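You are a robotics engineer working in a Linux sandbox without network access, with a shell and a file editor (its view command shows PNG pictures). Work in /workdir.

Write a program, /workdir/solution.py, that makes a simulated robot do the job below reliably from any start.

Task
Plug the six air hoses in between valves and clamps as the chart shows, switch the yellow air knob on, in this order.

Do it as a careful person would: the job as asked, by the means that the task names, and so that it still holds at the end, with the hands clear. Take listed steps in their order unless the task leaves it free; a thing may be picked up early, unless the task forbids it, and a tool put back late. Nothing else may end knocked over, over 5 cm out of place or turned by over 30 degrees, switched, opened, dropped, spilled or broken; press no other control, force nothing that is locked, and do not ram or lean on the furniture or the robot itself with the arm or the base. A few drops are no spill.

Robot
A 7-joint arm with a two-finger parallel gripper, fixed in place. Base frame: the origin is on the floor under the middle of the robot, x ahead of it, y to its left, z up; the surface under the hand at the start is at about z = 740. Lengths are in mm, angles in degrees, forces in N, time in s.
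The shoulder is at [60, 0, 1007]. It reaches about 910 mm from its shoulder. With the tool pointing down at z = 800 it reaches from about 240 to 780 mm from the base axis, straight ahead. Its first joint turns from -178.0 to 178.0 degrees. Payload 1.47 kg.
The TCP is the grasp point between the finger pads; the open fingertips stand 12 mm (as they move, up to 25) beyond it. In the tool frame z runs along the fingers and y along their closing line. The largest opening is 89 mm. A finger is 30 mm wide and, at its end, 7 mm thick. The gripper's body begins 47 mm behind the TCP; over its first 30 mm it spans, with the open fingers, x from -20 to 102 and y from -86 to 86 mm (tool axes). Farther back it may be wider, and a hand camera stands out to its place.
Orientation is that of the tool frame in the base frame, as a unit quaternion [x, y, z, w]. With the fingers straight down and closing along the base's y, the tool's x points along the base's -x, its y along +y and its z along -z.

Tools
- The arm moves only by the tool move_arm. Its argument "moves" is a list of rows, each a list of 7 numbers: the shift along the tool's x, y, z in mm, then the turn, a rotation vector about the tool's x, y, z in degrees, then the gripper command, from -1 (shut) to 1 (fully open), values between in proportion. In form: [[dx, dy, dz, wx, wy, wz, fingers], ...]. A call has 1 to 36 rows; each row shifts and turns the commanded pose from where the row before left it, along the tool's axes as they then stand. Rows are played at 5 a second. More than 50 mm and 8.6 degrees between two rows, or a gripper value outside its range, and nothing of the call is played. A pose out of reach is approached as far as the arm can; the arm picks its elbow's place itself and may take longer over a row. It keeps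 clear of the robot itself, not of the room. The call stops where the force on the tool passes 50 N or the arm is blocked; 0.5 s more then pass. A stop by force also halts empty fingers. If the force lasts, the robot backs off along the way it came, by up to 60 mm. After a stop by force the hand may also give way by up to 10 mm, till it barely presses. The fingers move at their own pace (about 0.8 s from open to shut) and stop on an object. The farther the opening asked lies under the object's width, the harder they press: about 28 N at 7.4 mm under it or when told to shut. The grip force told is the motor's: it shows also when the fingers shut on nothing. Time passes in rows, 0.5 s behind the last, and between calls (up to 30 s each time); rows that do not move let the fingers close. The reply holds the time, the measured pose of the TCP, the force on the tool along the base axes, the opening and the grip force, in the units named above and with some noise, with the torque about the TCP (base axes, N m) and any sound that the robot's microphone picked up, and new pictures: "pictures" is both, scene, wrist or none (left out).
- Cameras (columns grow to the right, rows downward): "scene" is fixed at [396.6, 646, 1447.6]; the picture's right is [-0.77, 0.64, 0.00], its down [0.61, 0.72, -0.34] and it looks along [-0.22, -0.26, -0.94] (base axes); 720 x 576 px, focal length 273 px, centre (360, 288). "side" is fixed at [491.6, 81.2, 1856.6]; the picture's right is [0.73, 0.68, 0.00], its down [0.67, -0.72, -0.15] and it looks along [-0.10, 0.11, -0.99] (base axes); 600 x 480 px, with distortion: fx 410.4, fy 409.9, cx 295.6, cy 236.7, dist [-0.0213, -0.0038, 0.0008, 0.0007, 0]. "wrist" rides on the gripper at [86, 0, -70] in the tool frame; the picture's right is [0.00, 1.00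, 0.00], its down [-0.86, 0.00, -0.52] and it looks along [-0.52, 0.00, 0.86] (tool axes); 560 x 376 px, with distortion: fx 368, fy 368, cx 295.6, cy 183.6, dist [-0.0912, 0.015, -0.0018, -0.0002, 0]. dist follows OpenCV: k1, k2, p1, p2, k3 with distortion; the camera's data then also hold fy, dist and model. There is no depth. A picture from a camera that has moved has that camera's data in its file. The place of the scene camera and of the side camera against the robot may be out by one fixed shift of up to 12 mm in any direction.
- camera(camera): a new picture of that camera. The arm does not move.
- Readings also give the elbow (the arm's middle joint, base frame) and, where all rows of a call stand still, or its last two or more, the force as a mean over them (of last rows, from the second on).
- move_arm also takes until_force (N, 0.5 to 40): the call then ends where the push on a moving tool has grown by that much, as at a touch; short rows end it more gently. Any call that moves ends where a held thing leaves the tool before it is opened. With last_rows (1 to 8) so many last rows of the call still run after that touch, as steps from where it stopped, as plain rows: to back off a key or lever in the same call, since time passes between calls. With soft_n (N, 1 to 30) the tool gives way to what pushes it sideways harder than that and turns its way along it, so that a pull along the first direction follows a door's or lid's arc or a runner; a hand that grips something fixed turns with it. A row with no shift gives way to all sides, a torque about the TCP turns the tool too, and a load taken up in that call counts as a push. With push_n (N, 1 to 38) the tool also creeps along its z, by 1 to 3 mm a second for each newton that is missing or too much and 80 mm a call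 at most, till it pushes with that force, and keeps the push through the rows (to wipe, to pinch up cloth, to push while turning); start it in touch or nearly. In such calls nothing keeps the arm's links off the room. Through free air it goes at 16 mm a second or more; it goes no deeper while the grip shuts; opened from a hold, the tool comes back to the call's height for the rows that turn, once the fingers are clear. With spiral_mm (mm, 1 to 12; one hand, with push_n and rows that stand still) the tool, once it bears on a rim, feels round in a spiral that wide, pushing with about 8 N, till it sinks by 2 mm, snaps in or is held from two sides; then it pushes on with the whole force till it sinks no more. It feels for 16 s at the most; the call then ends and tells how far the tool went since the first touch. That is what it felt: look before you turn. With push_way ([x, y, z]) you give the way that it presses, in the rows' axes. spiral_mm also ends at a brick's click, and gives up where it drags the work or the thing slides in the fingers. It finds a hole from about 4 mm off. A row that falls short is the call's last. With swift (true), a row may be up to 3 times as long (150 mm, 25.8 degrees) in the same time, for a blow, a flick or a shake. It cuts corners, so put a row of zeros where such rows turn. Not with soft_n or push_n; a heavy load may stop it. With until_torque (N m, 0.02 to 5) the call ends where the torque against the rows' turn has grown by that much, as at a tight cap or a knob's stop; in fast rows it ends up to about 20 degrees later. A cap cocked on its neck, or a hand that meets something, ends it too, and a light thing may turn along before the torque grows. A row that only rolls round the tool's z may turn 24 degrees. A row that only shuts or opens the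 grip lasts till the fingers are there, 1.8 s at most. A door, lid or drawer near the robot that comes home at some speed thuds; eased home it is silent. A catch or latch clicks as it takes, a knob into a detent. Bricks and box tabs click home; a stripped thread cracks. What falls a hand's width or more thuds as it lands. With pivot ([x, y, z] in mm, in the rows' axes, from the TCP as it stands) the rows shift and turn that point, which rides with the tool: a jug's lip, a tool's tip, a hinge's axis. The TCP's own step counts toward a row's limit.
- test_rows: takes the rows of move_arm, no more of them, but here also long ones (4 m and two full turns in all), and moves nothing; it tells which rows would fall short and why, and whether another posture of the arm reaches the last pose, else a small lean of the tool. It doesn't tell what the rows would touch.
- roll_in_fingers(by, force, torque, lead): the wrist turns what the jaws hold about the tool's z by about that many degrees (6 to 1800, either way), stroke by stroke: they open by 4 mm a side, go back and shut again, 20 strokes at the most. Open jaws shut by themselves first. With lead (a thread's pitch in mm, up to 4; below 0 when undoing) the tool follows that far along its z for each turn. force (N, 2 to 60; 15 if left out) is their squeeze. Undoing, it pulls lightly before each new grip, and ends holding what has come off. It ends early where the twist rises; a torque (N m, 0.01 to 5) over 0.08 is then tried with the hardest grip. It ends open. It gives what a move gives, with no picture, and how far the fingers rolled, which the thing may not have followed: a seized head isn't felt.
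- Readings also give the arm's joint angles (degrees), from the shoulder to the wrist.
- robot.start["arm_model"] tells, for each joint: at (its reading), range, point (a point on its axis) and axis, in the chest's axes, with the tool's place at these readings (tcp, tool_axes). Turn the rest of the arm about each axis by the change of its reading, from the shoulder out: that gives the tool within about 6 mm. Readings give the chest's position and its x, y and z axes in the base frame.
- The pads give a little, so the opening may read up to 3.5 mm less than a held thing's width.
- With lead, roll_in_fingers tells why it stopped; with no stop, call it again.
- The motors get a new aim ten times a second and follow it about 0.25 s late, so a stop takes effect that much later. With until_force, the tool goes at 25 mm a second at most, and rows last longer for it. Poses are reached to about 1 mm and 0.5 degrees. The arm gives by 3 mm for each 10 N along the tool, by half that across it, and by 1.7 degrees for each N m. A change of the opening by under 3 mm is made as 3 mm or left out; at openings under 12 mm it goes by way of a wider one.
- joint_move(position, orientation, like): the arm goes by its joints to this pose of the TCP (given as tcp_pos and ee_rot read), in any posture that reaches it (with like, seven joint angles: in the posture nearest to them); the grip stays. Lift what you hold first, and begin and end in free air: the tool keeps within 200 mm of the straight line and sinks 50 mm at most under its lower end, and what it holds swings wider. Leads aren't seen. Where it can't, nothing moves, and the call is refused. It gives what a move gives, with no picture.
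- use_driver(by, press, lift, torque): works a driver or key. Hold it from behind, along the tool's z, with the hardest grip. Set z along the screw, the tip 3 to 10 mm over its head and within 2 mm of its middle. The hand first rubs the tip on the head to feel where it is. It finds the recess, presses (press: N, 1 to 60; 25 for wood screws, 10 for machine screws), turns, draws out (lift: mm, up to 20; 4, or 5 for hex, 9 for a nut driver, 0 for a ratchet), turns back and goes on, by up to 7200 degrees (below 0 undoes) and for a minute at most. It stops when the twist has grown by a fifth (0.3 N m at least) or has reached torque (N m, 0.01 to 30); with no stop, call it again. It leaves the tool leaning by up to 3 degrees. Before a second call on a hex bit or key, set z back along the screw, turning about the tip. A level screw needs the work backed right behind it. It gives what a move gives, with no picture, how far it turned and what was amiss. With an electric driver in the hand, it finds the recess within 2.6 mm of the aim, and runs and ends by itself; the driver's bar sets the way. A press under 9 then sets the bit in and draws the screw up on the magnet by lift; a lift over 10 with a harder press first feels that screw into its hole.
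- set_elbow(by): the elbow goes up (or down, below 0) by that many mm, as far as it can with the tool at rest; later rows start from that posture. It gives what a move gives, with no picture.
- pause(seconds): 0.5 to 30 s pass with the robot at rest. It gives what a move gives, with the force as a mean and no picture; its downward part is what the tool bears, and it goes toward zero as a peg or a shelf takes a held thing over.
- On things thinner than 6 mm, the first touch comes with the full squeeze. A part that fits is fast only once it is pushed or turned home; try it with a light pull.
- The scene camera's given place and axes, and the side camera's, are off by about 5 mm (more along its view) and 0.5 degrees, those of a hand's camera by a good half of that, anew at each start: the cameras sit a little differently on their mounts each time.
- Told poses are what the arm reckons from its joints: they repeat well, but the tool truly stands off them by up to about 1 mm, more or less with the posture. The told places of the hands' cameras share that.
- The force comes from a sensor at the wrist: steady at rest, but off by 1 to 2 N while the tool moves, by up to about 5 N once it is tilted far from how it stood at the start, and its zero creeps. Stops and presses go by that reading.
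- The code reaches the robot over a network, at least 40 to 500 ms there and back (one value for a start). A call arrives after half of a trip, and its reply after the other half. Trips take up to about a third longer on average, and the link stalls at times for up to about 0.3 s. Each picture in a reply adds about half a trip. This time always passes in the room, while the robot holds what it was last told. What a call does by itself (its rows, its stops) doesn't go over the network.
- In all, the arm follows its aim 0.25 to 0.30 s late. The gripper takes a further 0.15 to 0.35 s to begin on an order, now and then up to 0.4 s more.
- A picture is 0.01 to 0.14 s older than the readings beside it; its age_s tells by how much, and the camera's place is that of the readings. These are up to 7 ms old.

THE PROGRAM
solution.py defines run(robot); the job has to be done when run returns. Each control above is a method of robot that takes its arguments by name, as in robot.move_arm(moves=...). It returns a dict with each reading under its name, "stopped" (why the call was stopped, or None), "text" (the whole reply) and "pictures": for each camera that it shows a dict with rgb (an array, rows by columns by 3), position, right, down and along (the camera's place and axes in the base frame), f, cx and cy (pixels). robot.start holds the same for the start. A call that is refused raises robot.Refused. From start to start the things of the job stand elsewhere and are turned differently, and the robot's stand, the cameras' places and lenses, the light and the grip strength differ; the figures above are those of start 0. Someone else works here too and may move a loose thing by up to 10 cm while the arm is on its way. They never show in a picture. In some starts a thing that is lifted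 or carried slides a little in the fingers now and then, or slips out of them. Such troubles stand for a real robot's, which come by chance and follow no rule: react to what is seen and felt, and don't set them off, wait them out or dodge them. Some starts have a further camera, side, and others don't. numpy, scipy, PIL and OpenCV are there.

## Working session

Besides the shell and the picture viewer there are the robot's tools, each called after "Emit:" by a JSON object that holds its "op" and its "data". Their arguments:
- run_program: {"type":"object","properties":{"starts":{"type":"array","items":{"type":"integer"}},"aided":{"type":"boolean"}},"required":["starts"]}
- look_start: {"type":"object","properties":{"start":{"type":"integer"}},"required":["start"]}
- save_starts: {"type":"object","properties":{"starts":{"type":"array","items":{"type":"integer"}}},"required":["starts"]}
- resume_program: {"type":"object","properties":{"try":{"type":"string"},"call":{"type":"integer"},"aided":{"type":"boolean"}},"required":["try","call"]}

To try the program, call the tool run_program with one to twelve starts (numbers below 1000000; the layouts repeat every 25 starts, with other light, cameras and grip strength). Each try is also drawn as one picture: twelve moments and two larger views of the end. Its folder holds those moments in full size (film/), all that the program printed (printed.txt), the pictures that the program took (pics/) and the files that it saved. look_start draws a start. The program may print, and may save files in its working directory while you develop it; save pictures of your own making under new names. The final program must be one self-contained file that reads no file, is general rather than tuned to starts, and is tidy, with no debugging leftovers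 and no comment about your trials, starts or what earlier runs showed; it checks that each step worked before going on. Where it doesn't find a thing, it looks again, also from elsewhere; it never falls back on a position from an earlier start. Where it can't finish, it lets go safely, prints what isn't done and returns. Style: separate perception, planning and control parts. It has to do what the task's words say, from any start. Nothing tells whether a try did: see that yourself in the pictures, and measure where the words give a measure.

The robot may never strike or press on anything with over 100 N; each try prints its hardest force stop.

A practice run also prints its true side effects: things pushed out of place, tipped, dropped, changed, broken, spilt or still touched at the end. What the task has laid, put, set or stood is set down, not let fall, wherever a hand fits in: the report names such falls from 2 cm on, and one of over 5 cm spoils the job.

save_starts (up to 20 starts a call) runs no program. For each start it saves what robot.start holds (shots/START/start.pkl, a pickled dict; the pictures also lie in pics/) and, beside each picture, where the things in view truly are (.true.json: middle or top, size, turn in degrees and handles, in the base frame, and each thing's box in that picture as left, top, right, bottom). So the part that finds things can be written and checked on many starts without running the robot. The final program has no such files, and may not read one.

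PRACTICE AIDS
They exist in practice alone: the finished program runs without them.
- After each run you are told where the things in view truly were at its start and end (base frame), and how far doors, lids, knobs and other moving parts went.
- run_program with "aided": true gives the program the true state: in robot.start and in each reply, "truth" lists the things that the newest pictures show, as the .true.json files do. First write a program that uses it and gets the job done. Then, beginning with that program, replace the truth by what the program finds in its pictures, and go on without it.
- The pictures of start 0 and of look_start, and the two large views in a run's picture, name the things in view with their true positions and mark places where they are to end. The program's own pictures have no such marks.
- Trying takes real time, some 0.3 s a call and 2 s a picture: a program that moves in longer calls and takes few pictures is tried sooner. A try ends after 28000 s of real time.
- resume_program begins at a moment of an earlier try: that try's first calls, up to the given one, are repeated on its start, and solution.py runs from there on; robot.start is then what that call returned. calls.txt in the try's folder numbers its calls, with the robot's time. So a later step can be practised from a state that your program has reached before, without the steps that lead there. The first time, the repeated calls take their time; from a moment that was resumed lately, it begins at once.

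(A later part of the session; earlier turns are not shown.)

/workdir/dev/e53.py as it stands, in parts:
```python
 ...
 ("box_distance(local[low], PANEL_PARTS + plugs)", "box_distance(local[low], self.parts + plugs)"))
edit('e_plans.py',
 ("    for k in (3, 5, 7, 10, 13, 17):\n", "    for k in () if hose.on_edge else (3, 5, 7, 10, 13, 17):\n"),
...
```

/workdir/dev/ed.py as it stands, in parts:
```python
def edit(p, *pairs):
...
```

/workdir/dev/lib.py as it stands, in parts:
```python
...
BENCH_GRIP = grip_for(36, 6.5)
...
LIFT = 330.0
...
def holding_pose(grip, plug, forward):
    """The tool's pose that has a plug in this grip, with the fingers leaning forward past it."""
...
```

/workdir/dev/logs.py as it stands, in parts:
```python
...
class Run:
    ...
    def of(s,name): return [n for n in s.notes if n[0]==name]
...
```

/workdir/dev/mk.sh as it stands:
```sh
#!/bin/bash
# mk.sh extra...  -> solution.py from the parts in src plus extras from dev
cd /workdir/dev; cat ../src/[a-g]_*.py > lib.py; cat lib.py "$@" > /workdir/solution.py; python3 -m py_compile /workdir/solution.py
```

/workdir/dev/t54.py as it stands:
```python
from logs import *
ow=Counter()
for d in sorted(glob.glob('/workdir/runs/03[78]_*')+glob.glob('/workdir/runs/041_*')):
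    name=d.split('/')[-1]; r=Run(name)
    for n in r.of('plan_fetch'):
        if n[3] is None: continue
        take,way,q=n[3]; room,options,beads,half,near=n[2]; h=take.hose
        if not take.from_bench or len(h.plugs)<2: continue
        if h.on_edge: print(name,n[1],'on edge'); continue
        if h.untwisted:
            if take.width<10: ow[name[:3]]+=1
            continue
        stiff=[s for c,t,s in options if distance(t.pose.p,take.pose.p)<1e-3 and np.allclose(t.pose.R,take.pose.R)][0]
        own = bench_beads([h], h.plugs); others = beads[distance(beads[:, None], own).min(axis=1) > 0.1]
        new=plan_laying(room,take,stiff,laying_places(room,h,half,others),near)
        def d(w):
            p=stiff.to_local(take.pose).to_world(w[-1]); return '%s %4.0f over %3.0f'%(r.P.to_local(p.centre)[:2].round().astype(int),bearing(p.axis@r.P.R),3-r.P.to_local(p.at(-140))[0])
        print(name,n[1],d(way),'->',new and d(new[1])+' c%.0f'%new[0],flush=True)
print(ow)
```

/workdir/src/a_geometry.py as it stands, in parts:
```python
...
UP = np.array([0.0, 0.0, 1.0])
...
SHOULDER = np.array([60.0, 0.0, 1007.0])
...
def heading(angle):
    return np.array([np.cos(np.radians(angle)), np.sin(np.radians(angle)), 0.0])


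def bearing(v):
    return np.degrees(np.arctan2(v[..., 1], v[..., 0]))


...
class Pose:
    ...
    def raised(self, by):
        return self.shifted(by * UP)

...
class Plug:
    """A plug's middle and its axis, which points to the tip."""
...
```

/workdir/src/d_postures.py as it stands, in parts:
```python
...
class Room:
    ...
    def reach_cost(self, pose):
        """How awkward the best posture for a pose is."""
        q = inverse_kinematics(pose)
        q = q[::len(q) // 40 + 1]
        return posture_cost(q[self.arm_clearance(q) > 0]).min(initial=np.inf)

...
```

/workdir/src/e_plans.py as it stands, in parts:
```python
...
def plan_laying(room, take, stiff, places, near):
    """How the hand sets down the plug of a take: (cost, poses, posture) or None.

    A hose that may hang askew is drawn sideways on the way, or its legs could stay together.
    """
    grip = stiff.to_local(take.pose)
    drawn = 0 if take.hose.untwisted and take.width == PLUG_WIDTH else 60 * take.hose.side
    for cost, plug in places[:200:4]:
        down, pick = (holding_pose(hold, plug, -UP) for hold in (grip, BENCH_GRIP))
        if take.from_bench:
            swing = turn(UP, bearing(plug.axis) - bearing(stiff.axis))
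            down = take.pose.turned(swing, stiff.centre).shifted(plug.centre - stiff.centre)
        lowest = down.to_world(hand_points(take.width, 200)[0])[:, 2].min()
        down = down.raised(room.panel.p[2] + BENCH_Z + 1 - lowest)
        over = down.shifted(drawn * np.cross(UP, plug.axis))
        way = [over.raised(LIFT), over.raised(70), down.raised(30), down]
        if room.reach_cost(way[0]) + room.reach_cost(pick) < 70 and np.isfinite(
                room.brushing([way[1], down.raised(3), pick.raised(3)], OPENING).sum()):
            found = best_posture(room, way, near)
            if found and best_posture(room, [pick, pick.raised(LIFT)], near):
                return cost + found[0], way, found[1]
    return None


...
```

```bash
cd /workdir/src; cat d_postures.py
```

```text
# =================================================================================================
# Planning
# =================================================================================================

FURNITURE = [(BENCH_FRONT, 600, -1000, 1000, 0, BENCH_Z), (470, 900, -1000, 1000, 0, 2000),
             (-1500, 900, 820, 1200, 0, 2000)]
ARCH_TOP = 995.0
OWN_LEG = 12
HEADINGS = range(0, 360, 15)


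@lru_cache(maxsize=None)
def hand_points(gap, spacing):
    """Points on the fingers and on the rest of the hand, in the tool frame."""
    return box_points(finger_boxes(gap), spacing / 2), box_points(body_boxes(gap), spacing)


def plug_beads(plug):
    """Balls that fill a plug, as rows of x, y, z and radius."""
    return np.column_stack([plug.at(np.array([-19.0, -12, -4, 4, 12, 20])), [5, 7, 7, 8, 4, 3]])


def hose_beads(line):
    points = along_line(line, np.arange(0, len(line) - 0.9, 0.5))
    return np.column_stack([points, np.full(len(points), HOSE_RADIUS)])


def loose_beads(line, doubt):
    """Balls along a hose whose middle is known less well than its ends."""
    return np.column_stack([line, HOSE_RADIUS + doubt * np.bartlett(len(line))])


def arch_beads(plug, other):
    """Balls along the likely arch of a hose between two plugs."""
    t = np.linspace(0, 1, 41)[:, None]
    weights = np.hstack([(1 - t) ** 3, 3 * t * (1 - t) ** 2, 3 * t ** 2 * (1 - t), t ** 3])
    stations = -PLUG_TIP - np.outer(np.arange(20.0, 300, 8), [0, 1])
    lines = weights @ np.hstack([plug.at(stations), other.at(stations[:, ::-1])])
    lengths = np.cumsum(np.linalg.norm(np.diff(lines, axis=1, prepend=lines[:, :1]), axis=2), 1)
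    best = np.abs(lengths[:, -1] - HOSE_LENGTH).argmin()
    even = np.interp(t[:, 0] * lengths[best, -1], lengths[best], np.arange(len(t)))
    return loose_beads(along_line(lines[best], even), 20)


def beside_hand(arch):
    """The beads that a hand at an arch's far end has to mind: near that end only the sure ones."""
    return arch[(np.arange(len(arch), 0, -1) > OWN_LEG) | (arch[:, 3] < 2 * HOSE_RADIUS)]


def leaning(pose):
    """The level direction in which the fingers lean."""
    return unit(pose.R[:, 2] * [1, 1, 0])


def backed_off(pose, by=70.0):
    return pose.shifted(-by * pose.R[:, 2])


def densified(poses, step=60.0, spin=15.0):
    """The poses with so many between them that no step is longer or turns farther."""
    dense = [poses[0]]
    for a, b in zip(poses, poses[1:]):
        count = int(np.ceil(max(distance(a.p, b.p) / step, np.linalg.norm(a.turn_to(b)) / spin)))
        dense += [a.towards(b, k / count) for k in range(1, count + 1)]
    return dense


class Room:
    """What the arm has to keep clear of."""

    def __init__(self, panel):
        self.panel = panel
        self.parts = PANEL_PARTS + KNOB_PARTS
        self.seated = set()
        self.arches = {}
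        self.loose_arches = {}
        self.refused = np.empty((0, 7))
        self.troubles, self.tried_landings = [], []

    def place(self, u, v, z):
        return self.panel.to_world(np.array([u, v, z], float))

    def way(self, angle, tilt=90.0):
        """A direction that leans from straight down towards an angle in the panel's frame."""
        return (np.sin(np.radians(tilt)) * self.panel.R @ heading(angle)
                - np.cos(np.radians(tilt)) * UP)

    def seated_plug(self, port):
        return Plug(self.panel.to_world(PORTS[port]) + SEATED_HEIGHT * UP, -UP)

    def seat_first(self, port, loose, line=None):
        """Note a hose with one plug in a port and the other loose, and its line if that is seen."""
        self.seated.add(port)
        self.loose_arches[port] = (arch_beads(self.seated_plug(port), loose) if line is None
                                   else loose_beads(line, 5))

    def seat_second(self, first, port):
        """Note that a hose's other plug is in, too."""
        self.seated.add(port)
        self.tried_landings.clear()
        del self.loose_arches[first]
        self.arches[first, port] = arch_beads(self.seated_plug(first), self.seated_plug(port))

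    def unseat(self, port):
        """Note that a port is empty again."""
        self.seated.remove(port)
        self.loose_arches.pop(port, None)
        for ports in [ports for ports in self.arches if port in ports]:
            del self.arches[ports]
            self.seat_first(ports[ports[0] == port], self.seated_plug(port))

    def furniture_distance(self, points):
        """The distance from the bench, the walls and the chart."""
        local = self.panel.to_local(points)
        u, v, z = np.moveaxis(local, -1, 0)
        chart = np.maximum.reduce([0.95 * (CHART_FOOT + 0.3 * (z - BENCH_Z) - u), z - 1040,
                                   -220 - v, v - 420])
        return np.minimum(box_distance(local, FURNITURE), chart)

    def solid_distance(self, points):
        """The distance from the furniture, the panel's parts and the plugs that are in."""
        plugs = [(u - 7, u + 7, v - 7, v + 7, 700, z + SEATED_HEIGHT + PLUG_TIP)
                 for u, v, z in (PORTS[port] for port in self.seated)]
        gaps = self.furniture_distance(points)
        local = self.panel.to_local(points)
        low = local[..., 2] < 840
        gaps[low] = np.minimum(gaps[low], box_distance(local[low], self.parts + plugs))
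        return gaps

    def open_distance(self, points):
        """The distance from the furniture and from all space that the panel's hoses may take."""
        spaces = [(-110, 180, -150, 150, 700, 900 if self.seated else 830)]
        for beads in [*self.arches.values(), *self.loose_arches.values()]:
            local = self.panel.to_local(beads[:, :3])
            (u, v, _), (far_u, far_v, _) = local.min(axis=0) - 35, local.max(axis=0) + 35
            spaces.append((u, far_u, v, far_v, 700, ARCH_TOP))
        return np.minimum(self.furniture_distance(points),
                          box_distance(self.panel.to_local(points), spaces))

    def brushing(self, poses, gap, beads=()):
        """For each pose, how much the hand brushes hoses; infinite where it meets a solid."""
        p, R = np.array([pose.p for pose in poses])[:, None], np.array([pose.R for pose in poses])
        fingers, body = (self.solid_distance(p + points @ np.swapaxes(R, 1, 2)).min(axis=1)
                         for points in hand_points(gap, 16))
        beads = np.vstack([np.reshape(beads, (-1, 4)), *self.arches.values()])
        apart = box_distance((beads[:, :3] - p) @ R, finger_boxes(gap) + body_boxes(gap))
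        closeness = np.clip(1 - apart / (2 * beads[:, 3] + 4), 0, 1.5).max(axis=1, initial=0)
        return np.where((fingers > 2.5) & (body > 5), 200 * closeness ** 2, np.inf)

    def pressing(self, plug, other):
        """How far the hose between two plugs would have to press down those that are in."""
        beads = np.vstack([arch_beads(plug, other), plug_beads(other)])[:, None]
        under = np.vstack([np.empty((0, 4)), *self.arches.values()])
        over = ramp(distance(beads[..., :2], under[:, :2]), 22 + under[:, 3], 8)
        return (over * (under[:, 2] + 2 * HOSE_RADIUS - beads[..., 2])).max(initial=0)

    def above(self, pose):
        """A pose raised into open air, and drawn towards the robot as far as its reach demands."""
        outline = pose.to_world(np.vstack(hand_points(FULL_GAP, 200)))
        for inward in (0, 30, 60, 90, 120):
            shifts = np.outer(np.arange(0.0, 400, 20), UP) - inward * heading(bearing(pose.p))
            clear = self.open_distance(outline + shifts[:, None]).min(axis=1) > 20
            high = pose.shifted(shifts[clear.argmax() if clear.any() else -1])
            if len(inverse_kinematics(high)) > 25:
                break
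        return high

    def way_out(self, pose):
        """From a pose at a plug, back along the fingers and then up into open air."""
        out = backed_off(pose)
        return [out, self.above(out)]

    def reach_cost(self, pose):
        """How awkward the best posture for a pose is."""
        q = inverse_kinematics(pose)
        q = q[::len(q) // 40 + 1]
        return posture_cost(q[self.arm_clearance(q) > 0]).min(initial=np.inf)

    def trouble_cost(self, pose):
        """What speaks against a pose like those in which something went wrong."""
        return sum(60 for other in self.troubles
                   if distance(pose.p, other.p) < 110 and np.linalg.norm(pose.turn_to(other)) < 22)

    def arm_clearance(self, q):
        """How far the links keep from the room, and the hand from the robot itself."""
        origins, axes = link_frames(q)
        upper = segment_points(origins[..., 0, :], origins[..., 3, :], 4)
        crook = origins[..., 3, :] + axes[..., 3, :, 0] * LINK_A[4]
        fore = segment_points(crook, origins[..., 4, :], 5)
        flange = origins[..., 6, :] - axes[..., 6, :, 2] * LINK_D[6]
        wrist = np.stack([origins[..., 4, :], flange], axis=-2)
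        bulge = origins[..., 3:4, :] + ELBOW_BULGE * axes[..., 3:4, :, 2]
        links = np.concatenate([upper[..., 1:, :], bulge, fore, wrist], axis=-2)
        corners = np.array([[0, 0, 0], [0, 0, -80], [0, 0, -150], [80, 0, -82.0]])
        hand = origins[..., 6:, :] + corners @ np.swapaxes(axes[..., 6, :, :], -1, -2)
        column = np.broadcast_to(segment_points(SHOULDER - 330 * UP, SHOULDER, 5),
                                 upper.shape[:-2] + (5, 3))
        trunk = np.concatenate([column, upper], axis=-2)
        outer = np.concatenate([hand, wrist], axis=-2)
        from_refused = np.abs(q[..., None, :4] - self.refused[:, :4]).max(axis=-1)
        return np.minimum.reduce([
            self.furniture_distance(links).min(axis=-1) - 70,
            distance(np.concatenate([links, hand], axis=-2)[..., :2], MAST).min(axis=-1) - 140,
            distance(outer[..., None, :], trunk[..., None, :, :]).min(axis=(-1, -2)) - 140,
            distance(hand[..., None, :], fore[..., None, :, :]).min(axis=(-1, -2)) - 95,
            from_refused.min(axis=-1, initial=999) - 12])

    def air_around(self, q, held=None):
        """How far arm and hand keep from everything, and the hose of a held plug if there is one.

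        That hose also has to hang over the bench.
        """
        origins, axes = link_frames(q)
        tcp, R = origins[..., 6, :], axes[..., 6, :, :]
        outline = tcp[..., None, :] + np.vstack(hand_points(FULL_GAP, 200)) @ np.swapaxes(R, -1, -2)
        gaps = [self.open_distance(outline).min(axis=-1) - 10, self.arm_clearance(q),
                outline[..., 2].min(axis=-1) - BENCH_Z - 45]
        if held is not None:
            end = tcp - (280 + 100 * R[..., 2, :] @ held.axis)[..., None] * UP
            gaps += [self.open_distance(end), self.panel.to_local(end)[..., 0] - BENCH_FRONT]
        return np.minimum.reduce(gaps)


def posture_cost(q):
    """Low where the elbow is up, the wrist is bent the usual way and no joint is near a limit."""
    elbow = link_frames(q)[0][..., 3, 2]
    return (2 * np.maximum(25 - joint_margin(q), 0) + 60 * ramp(q[..., 5], 25, -15)
            + 0.3 * np.maximum(SHOULDER[2] + 150 - elbow, 0)
            + 0.2 * np.maximum(np.abs(q[..., 2]) - 70, 0) + 6 * np.maximum(q[..., 3] - 156, 0))


def travel(q, other):
    return np.abs(q - other).max(axis=-1) + 0.3 * np.abs(q - other).sum(axis=-1)


def best_posture(room, poses, near):
    """How the arm best follows some poses: (cost, first posture, last posture) or None."""
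    q = inverse_kinematics(poses[0])
    q = q[room.arm_clearance(q) > 0]
    if not len(q):
        return None
    effort = 0.15 * travel(q, near)
    order = np.argsort(effort + posture_cost(q))[:120]
    chosen = order[::max(len(order) // 30, 1)]
    trail, kept = track(q[chosen], densified(poses))
    kept &= (room.arm_clearance(trail) > 0).all(axis=0)
    jerk = np.abs(np.diff(trail, axis=0, prepend=trail[:1])).max(axis=(0, 2))
    wrist_flips = np.ptp(np.sign(trail[..., 5]), axis=0) > 0
    cost = (effort[chosen] + posture_cost(trail).max(axis=0) + np.maximum(jerk - 20, 0)
            + 120 * wrist_flips)
    best = np.where(kept & (jerk < 50), cost, np.inf).argmin()
    return (cost[best], trail[0, best], trail[-1, best]) if kept[best] and jerk[best] < 50 else None


def tipping(q):
    """By how many degrees the hand is rolled or tilted too far for a hose that hangs from it.

    A hose that is swung over sideways keeps a kink.
    """
    height = link_frames(q)[1][..., 6, 2, :]
    roll, tilt = np.degrees(np.arcsin(np.clip([np.abs(height[..., 1]), height[..., 2]], -1, 1)))
    return np.maximum(roll - 15, tilt + 25)


def upright_postures(start, goal):
    """Postures between two others in which the fingers point straight down."""
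    places, found = link_frames(np.array([start, goal]))[0][:, 6], []
    line = segment_points(start, goal, 9)
    for place, rise, yaw in itertools.product(segment_points(*places, 3), (20, 100), HEADINGS[::2]):
        R = np.column_stack([heading(yaw), heading(yaw - 90), -UP])
        q = inverse_kinematics(Pose(place + rise * UP, R))
        found += list(q[np.argsort(travel(q[:, None], line).min(axis=1))[:2]])
    return np.reshape(found, (-1, 7))


def route_stops(room, start, goal, held):
    """The two ends, and postures in open air that may serve between them."""
    chance = np.random.default_rng(0)
    vias = (start + chance.uniform(0, 1, (900, 1)) * (goal - start)
            + chance.normal(0, 1, (900, 7)) * chance.choice([8, 16, 30, 50], (900, 1)))
    if held is not None:
        vias = np.vstack([upright_postures(start, goal), vias[tipping(vias) < 0]])
    vias = vias[(joint_margin(vias) > 5) & (room.air_around(vias, held) > 15)]
    return np.vstack([start, goal, vias[:200]])


def plan_route(room, start, goal, held=None):
    """Postures that lead through open air to the goal, also for a held plug's hose; or None."""
    stops = route_stops(room, start, goal, held)
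    cramped = np.minimum(room.air_around(stops, held), 0)
    fading = ramp(np.linspace(0, 1, 26), 0.6, 0.2)

    @lru_cache(maxsize=None)
    def passable(a, b):
        least = np.minimum(cramped[a] * fading + cramped[b] * fading[::-1], max(cramped.min(), -15))
        return (room.air_around(segment_points(stops[a], stops[b], 26), held) > least - 3).all()

    places = link_frames(stops)[0][:, 6]
    costs = 20 + travel(stops[:, None], stops) + 0.1 * distance(places[:, None], places)
    if held is not None:
        tipped = np.max([tipping(share * stops[:, None] + (1 - share) * stops)
                         for share in (1 / 8, 2 / 8, 3 / 8, 4 / 8)], axis=0)
        costs += 3 * np.maximum(tipped, tipped.T).clip(0) ** 2
    for _ in range(1500):
        lengths, before = dijkstra(costs, indices=1, return_predecessors=True)
        if not np.isfinite(lengths[0]):
            break
        route = [0]
        while route[-1] != 1:
            route.append(before[route[-1]])
        blocked = [step for step in zip(route, route[1:]) if not passable(*step)]
        if not blocked:
            return list(stops[route[1:]])
        for a, b in blocked:
            costs[a, b] = costs[b, a] = np.inf
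    return None


def swings_wide(start, goal):
    """Whether the tool strays far from the straight line between two postures."""
    path = link_frames(segment_points(start, goal, 15))[0][:, 6]
    line = segment_points(path[0], path[-1], 40)
    return (distance(path[:, None], line).min(axis=1).max() > 160
            or path[:, 2].min() < line[:, 2].min() - 35 or np.abs(goal - start).max() > 150)


def looking_pose(target, way, reach, down):
    """The tool's pose with its camera looking this way at a target; down is the picture's."""
    way = unit(way)
    right = unit(np.cross(down, way))
    R = np.column_stack([right, np.cross(way, right), way]) @ LENS_AXES
    return Pose(target - reach * way - R @ LENS_PLACE, Rotation.from_matrix(R).as_matrix())


def best_viewpoints(room, poses, near):
    """The postures for those of some (penalty, pose) that lie in open air, the easiest first."""
    options = []
    for penalty, pose in sorted(poses, key=lambda pair: pair[0]):
        if len(options) > 2 and penalty > min(cost for cost, _ in options) - 25:
            break
        found = best_posture(room, [pose], near)
        if found and room.air_around(found[1]) > 0:
            options.append((penalty + found[0], found[1]))
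    return [posture for _, posture in sorted(options, key=lambda option: option[0])]


def side_views(room, place, earlier, reach):
    """Poses to see a place from a new side and past the panel's parts: (penalty, pose)."""
    spots = place + np.array([15 * heading(angle) - depth * UP
                              for angle in range(0, 360, 60) for depth in (0, 12)])
    spots = spots[box_distance(room.panel.to_local(spots), PANEL_PARTS) > 0]
    poses = []
    for angle, tilt in itertools.product(range(-140, 141, 20), (30, 42, 54)):
        way = room.way(angle, tilt)
        eye = place - reach * way
        hidden = box_range(room.panel, PANEL_PARTS, eye, unit(spots - eye)) < distance(spots, eye)
        apart = [angle_between(way, view.eye.R[:, 2]) for view in earlier]
        penalty = (15 * hidden.sum() + abs(tilt - 50) + 4 * max(50 - min(apart, default=50), 0)
                   + 2 * max(max(apart, default=0) - 90, 0))
        poses += [(penalty, looking_pose(place, way, reach, room.way(angle + roll)))
                  for roll in (0, 70, -70)]
    return poses
```

```bash
cd /workdir/dev; ./mk.sh tap.py; cat > t55.py <<'E'
from logs import *
import time
r=Run('041_start95')
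n=r.of('plan_fetch')[-1]
room=n[2][0]
print('panel',room.panel.p,bearing(room.panel.R[:,0]))
for d in range(400,800,30):
    row=[]
    for off in (0,20,40,60,80,-40,-80):
        c=np.array([*(SHOULDER[:2]+d*heading(-35)[:2]),747])
        plug=Plug(c,heading(-35+off))
        pick=holding_pose(BENCH_GRIP,plug,-UP)
        t=time.time()
        row.append('%4.0f+%4.0f'%(room.reach_cost(pick),room.reach_cost(pick.raised(LIFT))))
    print(d,*row,round(time.time()-t,3),sep=' | ')
E
python3 t55.py
```

```text
panel [ 467.2 -199.9   -0.3] -0.17819421053023904
400 |  160+  27 |   15+   1 |   21+   0 |    0+   0 |    0+   0 |   17+   0 |    0+   0 | 0.003
430 |   71+   0 |   18+   0 |    3+   0 |    0+   0 |    0+   0 |    1+   0 |    0+   0 | 0.003
460 |   37+   0 |    0+   0 |   10+   0 |    0+   0 |    0+   1 |    0+   0 |    0+   0 | 0.003
490 |   30+   0 |    0+   1 |    0+   0 |    0+   0 |    0+   0 |    5+   0 |    0+   0 | 0.002
520 |   26+   3 |    0+   0 |    0+   0 |    0+   0 |    0+   0 |    0+   0 |    0+   0 | 0.002
550 |   23+  13 |    0+   0 |    0+   0 |    0+   1 |    0+   0 |    0+   0 |    0+   0 | 0.002
580 |   19+   0 |    0+   0 |    0+   0 |    0+   0 |    0+   0 |    0+   0 |    0+   0 | 0.002
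610 |   19+  11 |    0+   1 |    1+   2 |    0+   0 |    2+   0 |    0+   0 |  inf+   0 | 0.002
640 |   14+  12 |    0+   3 |    3+   0 |    0+   0 |    9+   0 |    0+   0 |  inf+   0 | 0.002
670 |   10+   5 |    0+   0 |    5+   0 |    0+   0 |   19+   0 |    0+   0 |  inf+   0 | 0.002
700 |    9+   7 |    0+   0 |    0+   0 |    6+   0 |   32+ inf |    0+   0 |  inf+ inf | 0.002
730 |   16+   5 |    3+   0 |    2+   0 |   14+   0 |  inf+ inf |   10+   0 |  inf+ inf | 0.002
760 |   26+   1 |    4+   0 |    9+   0 |   25+   1 |  inf+ inf |   12+   0 |  inf+ inf | 0.002
790 |   35+   0 |   14+   0 |   16+   0 |   42+ inf |  inf+ inf |  inf+   0 |  inf+ inf | 0.002
```

```bash
cd /workdir/src; cat f_control.py; cat ../dev/logs.py; cat ../dev/tap.py
```

```text
# =================================================================================================
# Control
# =================================================================================================

# Rounds of places at which a plug feels for its port: (along the fingers' lean, aside).
PROBES = (((1.5, 0), (4.5, 0), (-1.5, 0)),
          ((0, 0), (3, 0), (7, 0), (-4, 0), (-7, 0), (1.5, 2.5), (1.5, -2.5)))


class Setback(Exception):
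    """A step did not work."""


class Refusal(Setback):
    """The arm cannot get to a posture from where it is."""


class DeadEnd(Setback):
    """Trying the same step again would not help."""


class Arm:
    """Moves the hand, keeps the latest readings and takes the wrist camera's pictures."""

    def __init__(self, robot):
        self.robot = robot
        self.mount, self.white, self.panel = np.zeros(6), np.ones(3), None
        self.sounds = ""
        self.note(robot.start)
        self.opening, self.tare = FULL_GAP, self.force

    def note(self, reply):
        """Take the readings from a reply."""
        self.reply = reply
        self.pose = Pose(np.array(reply["tcp_pos"], float),
                         Rotation.from_quat(reply["ee_rot"]).as_matrix())
        self.joints = np.array(reply["joint angles"], float)
        self.force = np.array(reply["contact_force"], float)
        self.gap = float(reply["finger_gap"])
        self.sounds += str(reply.get("heard") or "")

    def heard(self, sound):
        """Whether there was such a sound since this was last asked."""
        before, self.sounds = self.sounds, self.sounds.replace(sound, "")
        return before != self.sounds

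    @property
    def holding(self):
        return self.opening == 0 and self.gap > 2

    def rows(self, poses, step, spin):
        """The rows for move_arm that lead through poses."""
        path = densified([self.pose] + poses, step, spin)
        grip = float(np.clip(2 * self.opening / FULL_GAP - 1, -1, 1))
        return [[*a.to_local(b.p).tolist(), *(a.turn_to(b) @ a.R).tolist(), grip]
                for a, b in zip(path, path[1:])] or [[0.0] * 6 + [grip]]

    def play(self, poses, step=40.0, spin=8.0, **options):
        """Move through poses; tell whether the arm was stopped on the way."""
        rows = self.rows(poses, step, spin)
        for first in range(0, len(rows), 36):
            self.note(self.robot.move_arm(moves=rows[first:first + 36], **options))
            if self.reply["stopped"]:
                return True
        return False

    def go(self, *poses, step=40.0, spin=8.0, **options):
        """Move through poses, which nothing should hinder."""
        if self.play(list(poses), step, spin, **options):
            raise Setback(f"the arm was stopped: {self.reply['stopped']}")
        missed = np.linalg.norm(self.pose.turn_to(poses[-1]))
        if distance(self.pose.p, poses[-1].p) > 10 or missed > 4:
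            raise Setback("the arm fell short")

    def creep(self, *poses):
        """Move through poses near the hoses, so gently that catching on one pulls no plug out."""
        self.go(*poses, step=20, spin=6, until_force=6)

    def feel(self, pose, force, step=2.0):
        """Move towards a pose till the tool meets a force; tell whether it did."""
        return self.play([pose], step, until_force=force)

    def set_fingers(self, opening):
        self.opening = opening
        self.play([])

    def wait(self, seconds):
        self.note(self.robot.pause(seconds=seconds))

    def swing(self, room, posture, splits=3):
        """Go to a posture by the joints, in parts where the whole is too much.

        A posture that the robot refuses even from near by is shunned from then on.
        """
        origins, axes = link_frames(posture)
        if not (splits and swings_wide(self.joints, posture)):
            try:
                self.note(self.robot.joint_move(
                    position=origins[6].tolist(), like=posture.tolist(),
                    orientation=Rotation.from_matrix(axes[6]).as_quat().tolist()))
            except self.robot.Refused as refusal:
                if not splits:
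                    room.refused = np.vstack([room.refused, posture])
                    raise Refusal(f"a joint move was refused: {refusal}") from refusal
            else:
                if self.reply["stopped"]:
                    raise Setback(f"the arm was stopped: {self.reply['stopped']}")
                return
        self.swing(room, (self.joints + posture) / 2, splits - 1)
        self.swing(room, posture, splits - 1)

    def travel_to(self, room, posture, held=None):
        """Go to a posture through open air, minding the hose of a held plug where that can be."""
        route = (plan_route(room, self.joints, posture, held)
                 or plan_route(room, self.joints, posture))
        if route is None:
            raise Refusal("no way through open air")
        for via in route:
            self.swing(room, via)

    def shut_on(self, width):
        """Shut the fingers, and check that they hold something this wide."""
        self.set_fingers(0.0)
        if not width - 3.6 < self.gap < width + 3:
            raise Setback(f"the fingers shut to {self.gap:.0f} mm instead of {width:.0f} mm")

    def reach_round(self, pose):
        """Bring the open fingers round something, gently."""
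        if distance(self.pose.p, pose.p) > 35:
            near = self.pose.towards(pose, 1 - 30 / distance(self.pose.p, pose.p))
            self.go(near, step=15, until_force=10)
        self.feel(pose, 4, step=4)
        if distance(self.pose.p, pose.p) > 4:
            raise Setback("the fingers met something")

    def settle_on_bench(self, pose):
        """Lower the fingers round something till they almost touch the bench.

        Returns how much higher than expected the thing lies.
        """
        self.go(pose.raised(14))
        self.feel(pose.raised(-4), 3)
        height = self.pose.p[2] - pose.p[2]
        if height > 2.5:
            raise Setback("the fingers came down on something")
        self.go(pose.raised(height + 1.2))
        return height + 2.5

    def touch_port(self, seat, along, aside):
        """Touch a port lightly with the held plug; returns how far the hand stays over its seat."""
        aim = seat.shifted(along * leaning(seat) + aside * seat.R[:, 1])
        self.go(self.pose.raised(max(aim.p[2] + 17 - self.pose.p[2], 0)), aim.raised(18), step=15)
        self.tare = self.force
        self.feel(aim.raised(9), 3, step=0.5)
        return self.pose.p[2] - aim.p[2]

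    def enter_port(self, seat, port):
        """Find the port's hole by light touches, and work the plug into it.

        A hard touch beside the hole would swivel the plug between the pads. Returns the seat at
        the height that the touches tell.
        """
        self.go(seat.raised(24), step=15)
        for offsets in PROBES:
            heights = {}
            for offset in offsets:
                heights[offset] = self.touch_port(seat, *offset)
                if heights[offset] < max(11.5, max(heights.values()) - 1.6):
                    break
            deepest = min(heights, key=heights.get)
            if heights[deepest] < heights[offset] - 0.2:
                self.touch_port(seat, *deepest)
            seat = seat.raised(max(max(heights.values()) - 15, 0))
            self.bear(4, self.pose)
            for along, push, about in ((0, 5, None), (0, 8, None), (0, 9, port), (-2, 9, port),
                                       (2, 9, port)):
                self.bear(push, seat.shifted(along * leaning(seat)), about)
                if self.pose.p[2] - seat.p[2] < 8.8:
                    return seat
            self.ease()
        raise Setback("the plug did not find its port")

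    def bear(self, push, seat, about=None):
        """Step towards pushing down with a force, and twist to and fro about a point.

        The hand gives way along its closing line. Across that it keeps over the seat, since the
        plug could swivel between the pads.
        """
        force, forward, side = self.force - self.tare, leaning(seat), seat.R[:, 1]
        shift = (0.25 * (force @ side) * side - np.clip(0.6 * (push - force[2]), -5, 5) * UP
                 + (0.1 * force + 0.7 * (seat.p - self.pose.p)) @ forward * forward)
        aim = Pose(self.pose.p + shift, seat.R)
        twists = [] if about is None else [TWIST, -TWIST, 0]
        self.play([aim] + [aim.turned(turn(UP, angle), about) for angle in twists], spin=4)

    def push_home(self, seat, port):
        """Press the plug ever harder, twisting it lest it bind; tell whether it snapped in."""
        self.heard("snap")
        self.bear(10, seat)
        for along, push in ((0, 16), (0, 19), (-2, 17), (2, 17), (0, 22), (-3.5, 19), (3.5, 19),
                            (0, 25)):
            for about in (None, port):
                self.bear(push, seat.shifted(along * leaning(seat)), about)
                if self.heard("snap"):
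                    return True
        return False

    def ease(self):
        """Take the push off the held plug."""
        for _ in range(3):
            if abs(self.force[2] - self.tare[2]) > 4:
                self.bear(2, self.pose)

    def resists(self, way):
        """Whether the held plug withstands a light pull this way."""
        start = self.pose
        self.feel(start.shifted(7 * way), 4, step=0.7)
        gone = (self.pose.p - start.p) @ way
        self.go(start, step=2)
        return gone < 5.5

    def pull_out(self, port):
        """Draw the held plug out of its port."""
        seat, self.tare = self.pose, self.force
        for pull, about in itertools.product((10, 14, 18, 22, 26), (None, None, port)):
            self.bear(-pull, seat, about)
            if self.heard("pop") or self.pose.p[2] - seat.p[2] > 12:
                return
        self.ease()
        raise Setback("the plug did not come out")

    def look(self):
        """A new picture from the wrist camera."""
        reply = self.robot.camera(camera="wrist")
        self.sounds += str(reply.get("heard") or "")
        view = View(reply["pictures"]["wrist"], self.pose, self.gap)
        view.correct(self.mount, self.white, self.panel)
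        return view

from lib import *
import pickle, glob
def read(run):
    return pickle.load(open(f'/workdir/runs/{run}/log.pkl','rb'))
def views_of(log, mount=np.zeros(6), white=np.ones(3), P=None):
    out=[]; last=None
    for i,(name,kw,r) in enumerate(log):
        if 'tcp_pos' in r: last=r
        if i and 'wrist' in r.get('pictures',{}):
            v=View(r['pictures']['wrist'],Pose(np.array(last['tcp_pos']),Rotation.from_quat(last['ee_rot']).as_matrix()),last['finger_gap']); v.correct(mount,white,P); v.call=i; out.append(v)
    return out
def surveys():
    for d in sorted(glob.glob('/workdir/runs/00[89]_*')):
        run=d.split('/')[-1]; log,notes=read(run); p,R,mount,white=notes[0]
        vs=views_of(log,mount,white); 
        yield run.split('start')[1], Pose(p,R), vs, ({'blue':vs[3:5],'red':vs[6:8]} if len(vs)==8 else {'blue':vs[3:4],'red':vs[5:6]})
def sheet(ims,cols,name='a'):
    h=max(i.shape[0] for i in ims); w=max(i.shape[1] for i in ims); M=np.zeros((h*-(-len(ims)//cols),w*cols,3),np.uint8)
    for k,i in enumerate(ims): M[k//cols*h:k//cols*h+i.shape[0],k%cols*w:k%cols*w+i.shape[1]]=np.clip(i,0,255)
    cv2.imwrite(f'/workdir/tmp/{name}.png',M[...,::-1])
def label(im,t):
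    im=np.ascontiguousarray(np.clip(im,0,255).astype(np.uint8)); cv2.putText(im,str(t),(3,16),0,0.55,(255,255,0),2); return im
np.set_printoptions(suppress=True, precision=1, linewidth=200)
def thaw(x):
    if isinstance(x,tuple) and len(x)==2 and isinstance(x[0],str) and isinstance(x[1],dict) and x[0] in globals(): 
        try: return globals()[x[0]](**{k:thaw(v) for k,v in x[1].items()})
        except TypeError: return {k:thaw(v) for k,v in x[1].items()}
    if isinstance(x,tuple) and len(x)==6 and isinstance(x[0],str) and x[0]=='room':
        r=Room(thaw(x[1])); r.seated,r.arches=x[2:4]; r.loose_arches=x[4] if isinstance(x[4],dict) else {}; return r
    if isinstance(x,(list,tuple)): return type(x)(thaw(v) for v in x)
    if isinstance(x,dict): return {k:thaw(v) for k,v in x.items()}
    return x
class Run:
    def __init__(s,run):
        s.name=run; s.log,notes=read(run); s.notes=[(n,a,thaw(args),thaw(r),b) for n,a,args,r,b in notes]
        fp=[n for n in s.notes if n[0]=='fit_panel']; s.P,s.mount=fp[-1][3]; s.white=[n for n in s.notes if n[0]=='plate_white'][-1][3]
        s.views={v.call:v for v in views_of(s.log,s.mount,s.white,s.P)}
    def pose(s,i):
        while 'tcp_pos' not in s.log[i][2]: i-=1
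        r=s.log[i][2]; return Pose(np.array(r['tcp_pos']),Rotation.from_quat(r['ee_rot']).as_matrix())
    def of(s,name): return [n for n in s.notes if n[0]==name]
    def truth(s,i,zmin=752): return [(t['name'][0],s.P.to_local(np.array(t['centre'])).round(),t['tilt']) for t in s.log[i][2].get('truth',[]) if 'plug' in t['name'] and t['centre'][2]>zmin]
    def dump(s,a=1,b=None,q=False):
        for i in range(a,min(b or len(s.log),len(s.log))):
            n,kw,r=s.log[i]
            if 'refused' in r: print(i,n,'REFUSED',np.round(kw.get('like',0))); continue
            if n=='camera': print(i,'camera',*['%s%s%s'%t for t in s.truth(i)]); continue
            p=s.pose(i); z=p.R[:,2]@s.P.R
            print(i,n[:4],len(kw.get('moves',[])),kw.get('until_force',''),'t',r['time_s'],s.P.to_local(p.p),'psi %.0f tilt %.0f cam %.0f'%(bearing(z),angle_between(z,-UP),bearing(p.R[:,0]@s.P.R)),'F',np.array(r['contact_force'])@s.P.R,'gap',r['finger_gap'],r.get('heard',''),(r['stopped'] or '')[:60],np.round(r['joint angles']).astype(int) if q else '')
    def pics(s,calls,cols=3,scale=1,name='a'):
        sheet([label(cv2.resize(s.views[c].rgb,None,fx=scale,fy=scale),c) for c in calls],cols,name)
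def story(r,a=0,b=10**6):
    """events and changes of the plugs over the panel"""
    ev={}
    for n in r.notes:
        if n[0] in ('plug_in_first','plug_in_second','unplug','replug','grasp','seat_plug','set_down','recover','switch_on','check_plugs','switch_air','inspect_panel'):
            ev.setdefault(n[1],[]).insert(0,n[0]+(' '+''.join(n[2][2]) if n[0]=='seat_plug' else ''))
            if isinstance(n[3],tuple) and n[3] and isinstance(n[3][0],str) and n[3][0]=='Setback' and n[0] in('plug_in_first','plug_in_second','switch_on','switch_air'): ev.setdefault(n[4],[]).insert(0,'!!'+n[3][1][:40])
    last={}
    for i,(n,kw,x) in enumerate(r.log):
        if not a<=i<b: continue
        out=list(ev.get(i,[]))
        for c,p,t in r.truth(i):
            if abs(p[1])>200: continue
            key=next((k for k,v in last.items() if v[0]==c and distance(v[1],p)<1.8 and abs(v[2]-t)<5),None)
            if key is None: out.append('%s(%d,%d,%d)%d'%(c,*p,t)); last={k:v for k,v in last.items() if not(v[0]==c and distance(v[1],p)<8)}; last[i,len(out)]=(c,p,t)
        if x.get('heard'): out.append(str(x['heard']))
        if out: print(i,' '.join(out),end=' | ')
    print()
def arches(r,a=0,b=10**6):
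    """changes of the hoses over the panel: centroid, top"""
    last=[]
    for i,(n,kw,x) in enumerate(r.log):
        if not a<=i<b: continue
        out=[]
        for t in x.get('truth',[]):
            if 'air hose' in t['name']:
                c=r.P.to_local(np.array(t['centre'])); k=np.append(c,t['top_z'])
                if abs(c[1])<200 and 760<c[2]<960 and not any(n==t['name'] and distance(k,o)<7 for n,o in last):
                    last=[(n,o) for n,o in last if not(n==t['name'] and distance(k,o)<25)]+[(t['name'],k)]; out.append('%s(%d,%d,%d)^%d'%(t['name'][0],*k))
        if out: print(i,*out,end=' | ')
    print()

# ---- dev only ----
import pickle, time, traceback
NOTES = []
class Tap:
    def __init__(s, robot):
        s._r = robot; s.start = robot.start; s.Refused = robot.Refused; s.log = [('start', {}, robot.start)]; s.t0 = time.time()
    def __getattr__(s, name):
        f = getattr(s._r, name)
        def call(**kw):
            try: r = f(**kw)
            except s.Refused as e:
                s.log.append((name, kw, {'refused': str(e)})); print('REFUSED', name, str(e)[:100]); raise
            s.log.append((name, kw, r)); return r
        return call
def _plain(x, d=0):
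    if isinstance(x, View): return ('view', getattr(x, 'call', None))
    if isinstance(x, Room): return ('room', _plain(x.panel), set(x.seated), dict(x.arches), dict(x.loose_arches), None)
    if hasattr(x, '__dataclass_fields__'): return (type(x).__name__, {k: _plain(getattr(x, k)) for k in x.__dataclass_fields__})
    if isinstance(x, (list, tuple)): return type(x)(_plain(v) for v in x)
    if isinstance(x, dict): return {k: _plain(v) for k, v in x.items()}
    if isinstance(x, set): return set(x)
    if isinstance(x, (Job, Arm)): return None
    return x
_depth = [0]
def _spy(f, name, deep=True):
    def g(*a, **k):
        n = len(TAP.log); args = _plain(a); t = time.process_time(); _depth[0] += deep
        try: r = f(*a, **k)
        except Setback as e:
            NOTES.append((name, n, args, ('Setback', str(e)), len(TAP.log))); raise
        finally: _depth[0] -= deep
        if not _depth[0]: NOTES.append((name, n, args, _plain(r), len(TAP.log)))
        return r
    return g
for _n in 'trace_arch fit_panel plate_white read_chart find_hoses fit_plug fit_held_plug find_loose_plugs knob_angle plan_pick plan_fetch plan_placings plan_transfer plan_knob plan_replugging'.split() + globals().get('SPIED', []):
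    if _n in globals(): globals()[_n] = _spy(globals()[_n], _n)
for _c in (Job, Arm):
    for _n in 'grasp enter_port set_down seat_plug plug_in_first plug_in_second switch_air push_home resists recover shut_on replug place inspect_panel withdraw'.split():
        if hasattr(_c, _n): setattr(_c, _n, _spy(getattr(_c, _n), _n, False))
_look = Arm.look
def _l(self):
    v = _look(self); v.call = len(TAP.log) - 1; return v
Arm.look = _l
_run = run
def run(robot):
    global TAP
    TAP = t = Tap(robot)
    try: _run(t)
    except Exception: print(traceback.format_exc()[-900:])
    finally:
        last = [r for _, _, r in t.log if 'time_s' in r][-1]
        print('real %.0f cpu %.0f robot %.0f calls %d' % (time.time() - t.t0, time.process_time(), last['time_s'], len(t.log)))
        pickle.dump((t.log, NOTES), open('log.pkl', 'wb'))
```

```bash
cd /workdir/dev; cat > e54.py <<'E'
from ed import edit
edit('e_plans.py',("for cost, plug in places[:200:4]:","for cost, plug in places[::3]:"))
E
python3 e54.py; ./mk.sh tap.py; time python3 t54.py
```

```text
037_start40 288 on edge
037_start40 312 [  50 -400]  -35 over  67 -> [  50 -350]  -72 over  -3 c60
037_start42 260 [   0 -325]   -9 over 141 -> [-100 -300] -136 over   3 c78
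037_start42 460 [  50 -325]   -6 over  92 -> [-100 -300] -136 over   3 c66
037_start44 232 [  25 -250]   13 over 115 -> [  25 -225]   55 over  58 c135
037_start44 411 [ -75 -400]  -66 over 136 -> [ -50 -350] -120 over -17 c47
037_start44 425 [  50 -275]  -28 over  76 -> [ 150 -275]  -24 over -19 c48
037_start44 496 on edge
037_start45 266 [ 100 -300]   -5 over  43 -> [ 125 -350]   14 over  14 c112
037_start45 282 [ 125 -375]  -47 over -27 -> [ 125 -375]  -47 over -27 c60
037_start45 297 [ 125 -375]  -47 over -27 -> [ 125 -375]  -47 over -27 c53
037_start45 380 [ 75 375]  -40 over  35 -> [ 25 450]   90 over -22 c72
037_start48 116 [ 25 375]   52 over  63 -> [100 425]  -47 over  -2 c96
037_start52 83 [-25 400]  -46 over 126 -> None
037_start52 165 [-25 300]  -54 over 110 -> [  0 425]  115 over -56 c94
037_start52 192 [ 50 250]   18 over  86 -> [125 300]   40 over -15 c97
037_start56 46 [100 225]   16 over  37 -> [125 225]   16 over  13 c66
037_start56 440 [ 50 250]   20 over  84 -> [ 50 375]   71 over  -2 c44
037_start56 530 [  50 -275]  -32 over  71 -> [  25 -375] -101 over -48 c86
038_start63 348 [ 75 225]    7 over  67 -> [125 275]   30 over  -1 c53
038_start65 394 [ 75 250]   22 over  58 -> [100 325]   47 over  -2 c56
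038_start65 477 [-100 -350] -120 over  33 -> [  75 -275]   55 over   9 c61
038_start66 376 [-25 225]  -36 over 141 -> [ 25 400]   96 over -36 c92
038_start69 264 [  25 -225]   15 over 113 -> [   0 -225]   54 over  85 c187
038_start69 452 [  50 -225]   16 over  87 -> [  50 -375]  -76 over -13 c82
038_start70 323 [ -75 -325] -138 over -26 -> None
038_start70 338 [   0 -225]   14 over 139 -> [  50 -375]  -92 over -51 c91
038_start70 412 [  0 525]   39 over 112 -> [ 50 500]   73 over  -7 c71
038_start70 547 [  75 -275]  -25 over  55 -> [  50 -350]  -70 over   0 c54
038_start77 85 [-25 450]  -42 over 132 -> [-100  375]  117 over  40 c128
038_start77 139 [ 75 250]   18 over  61 -> [125 300]   41 over -16 c62
038_start77 192 [ 50 225]   16 over  87 -> [ 50 350]   67 over   8 c98
038_start81 453 [   0 -225]   29 over 125 -> [  25 -375] -101 over -48 c87
041_start75 449 [ 75 225]   11 over  65 -> [ 75 350]   62 over  -6 c44
041_start75 545 on edge
041_start75 562 on edge
041_start75 578 on edge
041_start75 598 on edge
041_start75 618 on edge
041_start75 634 on edge
041_start75 653 on edge
041_start75 674 [  50 -275]  -34 over  69 -> [  50 -375]  -80 over -23 c72
041_start75 691 [  50 -300]  -15 over  88 -> [  75 -325]   24 over  56 c127
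041_start75 708 [ -75 -400]  -69 over 129 -> [ 100 -325]  -15 over  38 c88
041_start78 511 [  50 -300]  -38 over  64 -> [ 125 -275]  -32 over  -4 c75
041_start79 324 [ -75 -400]  -68 over 129 -> [  75 -300]   26 over  54 c173
041_start79 345 [ -50 -425]  -48 over 146 -> [  75 -300]  -14 over  64 c208
041_start79 523 [ -75 -400]  -68 over 129 -> [  25 -400]  -83 over  -4 c73
041_start82 117 [-100  400]   83 over 120 -> [ 75 325]  -52 over  14 c65
041_start83 413 on edge
041_start83 429 on edge
041_start83 446 on edge
041_start83 463 on edge
041_start83 479 on edge
041_start83 495 on edge
041_start83 519 on edge
041_start83 553 [ 50 275]   32 over  72 -> [125 275]   28 over   1 c51
041_start84 534 [ -25 -225]   53 over 113 -> [   0 -400] -121 over -69 c100
041_start84 550 [  50 -225]   16 over  88 -> [  50 -375]  -76 over -14 c89
041_start91 382 [-50 250]  -53 over 137 -> [ 25 400]   96 over -36 c92
041_start91 516 [   0 -400]  -38 over 114 -> [ 125 -325]   -7 over  17 c82
041_start95 304 [   0 -225]   34 over 119 -> [   0 -225]   34 over 119 c280
041_start95 321 [ 100 -350]  -27 over  28 -> [ 125 -325]   -5 over  18 c105
041_start95 417 [ 50 450]   29 over  76 -> [-25 550]  103 over  -2 c67
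Counter({'037': 13, '041': 9, '038': 7})
real	1m2.322s
user	0m58.143s
sys	0m2.829s
```

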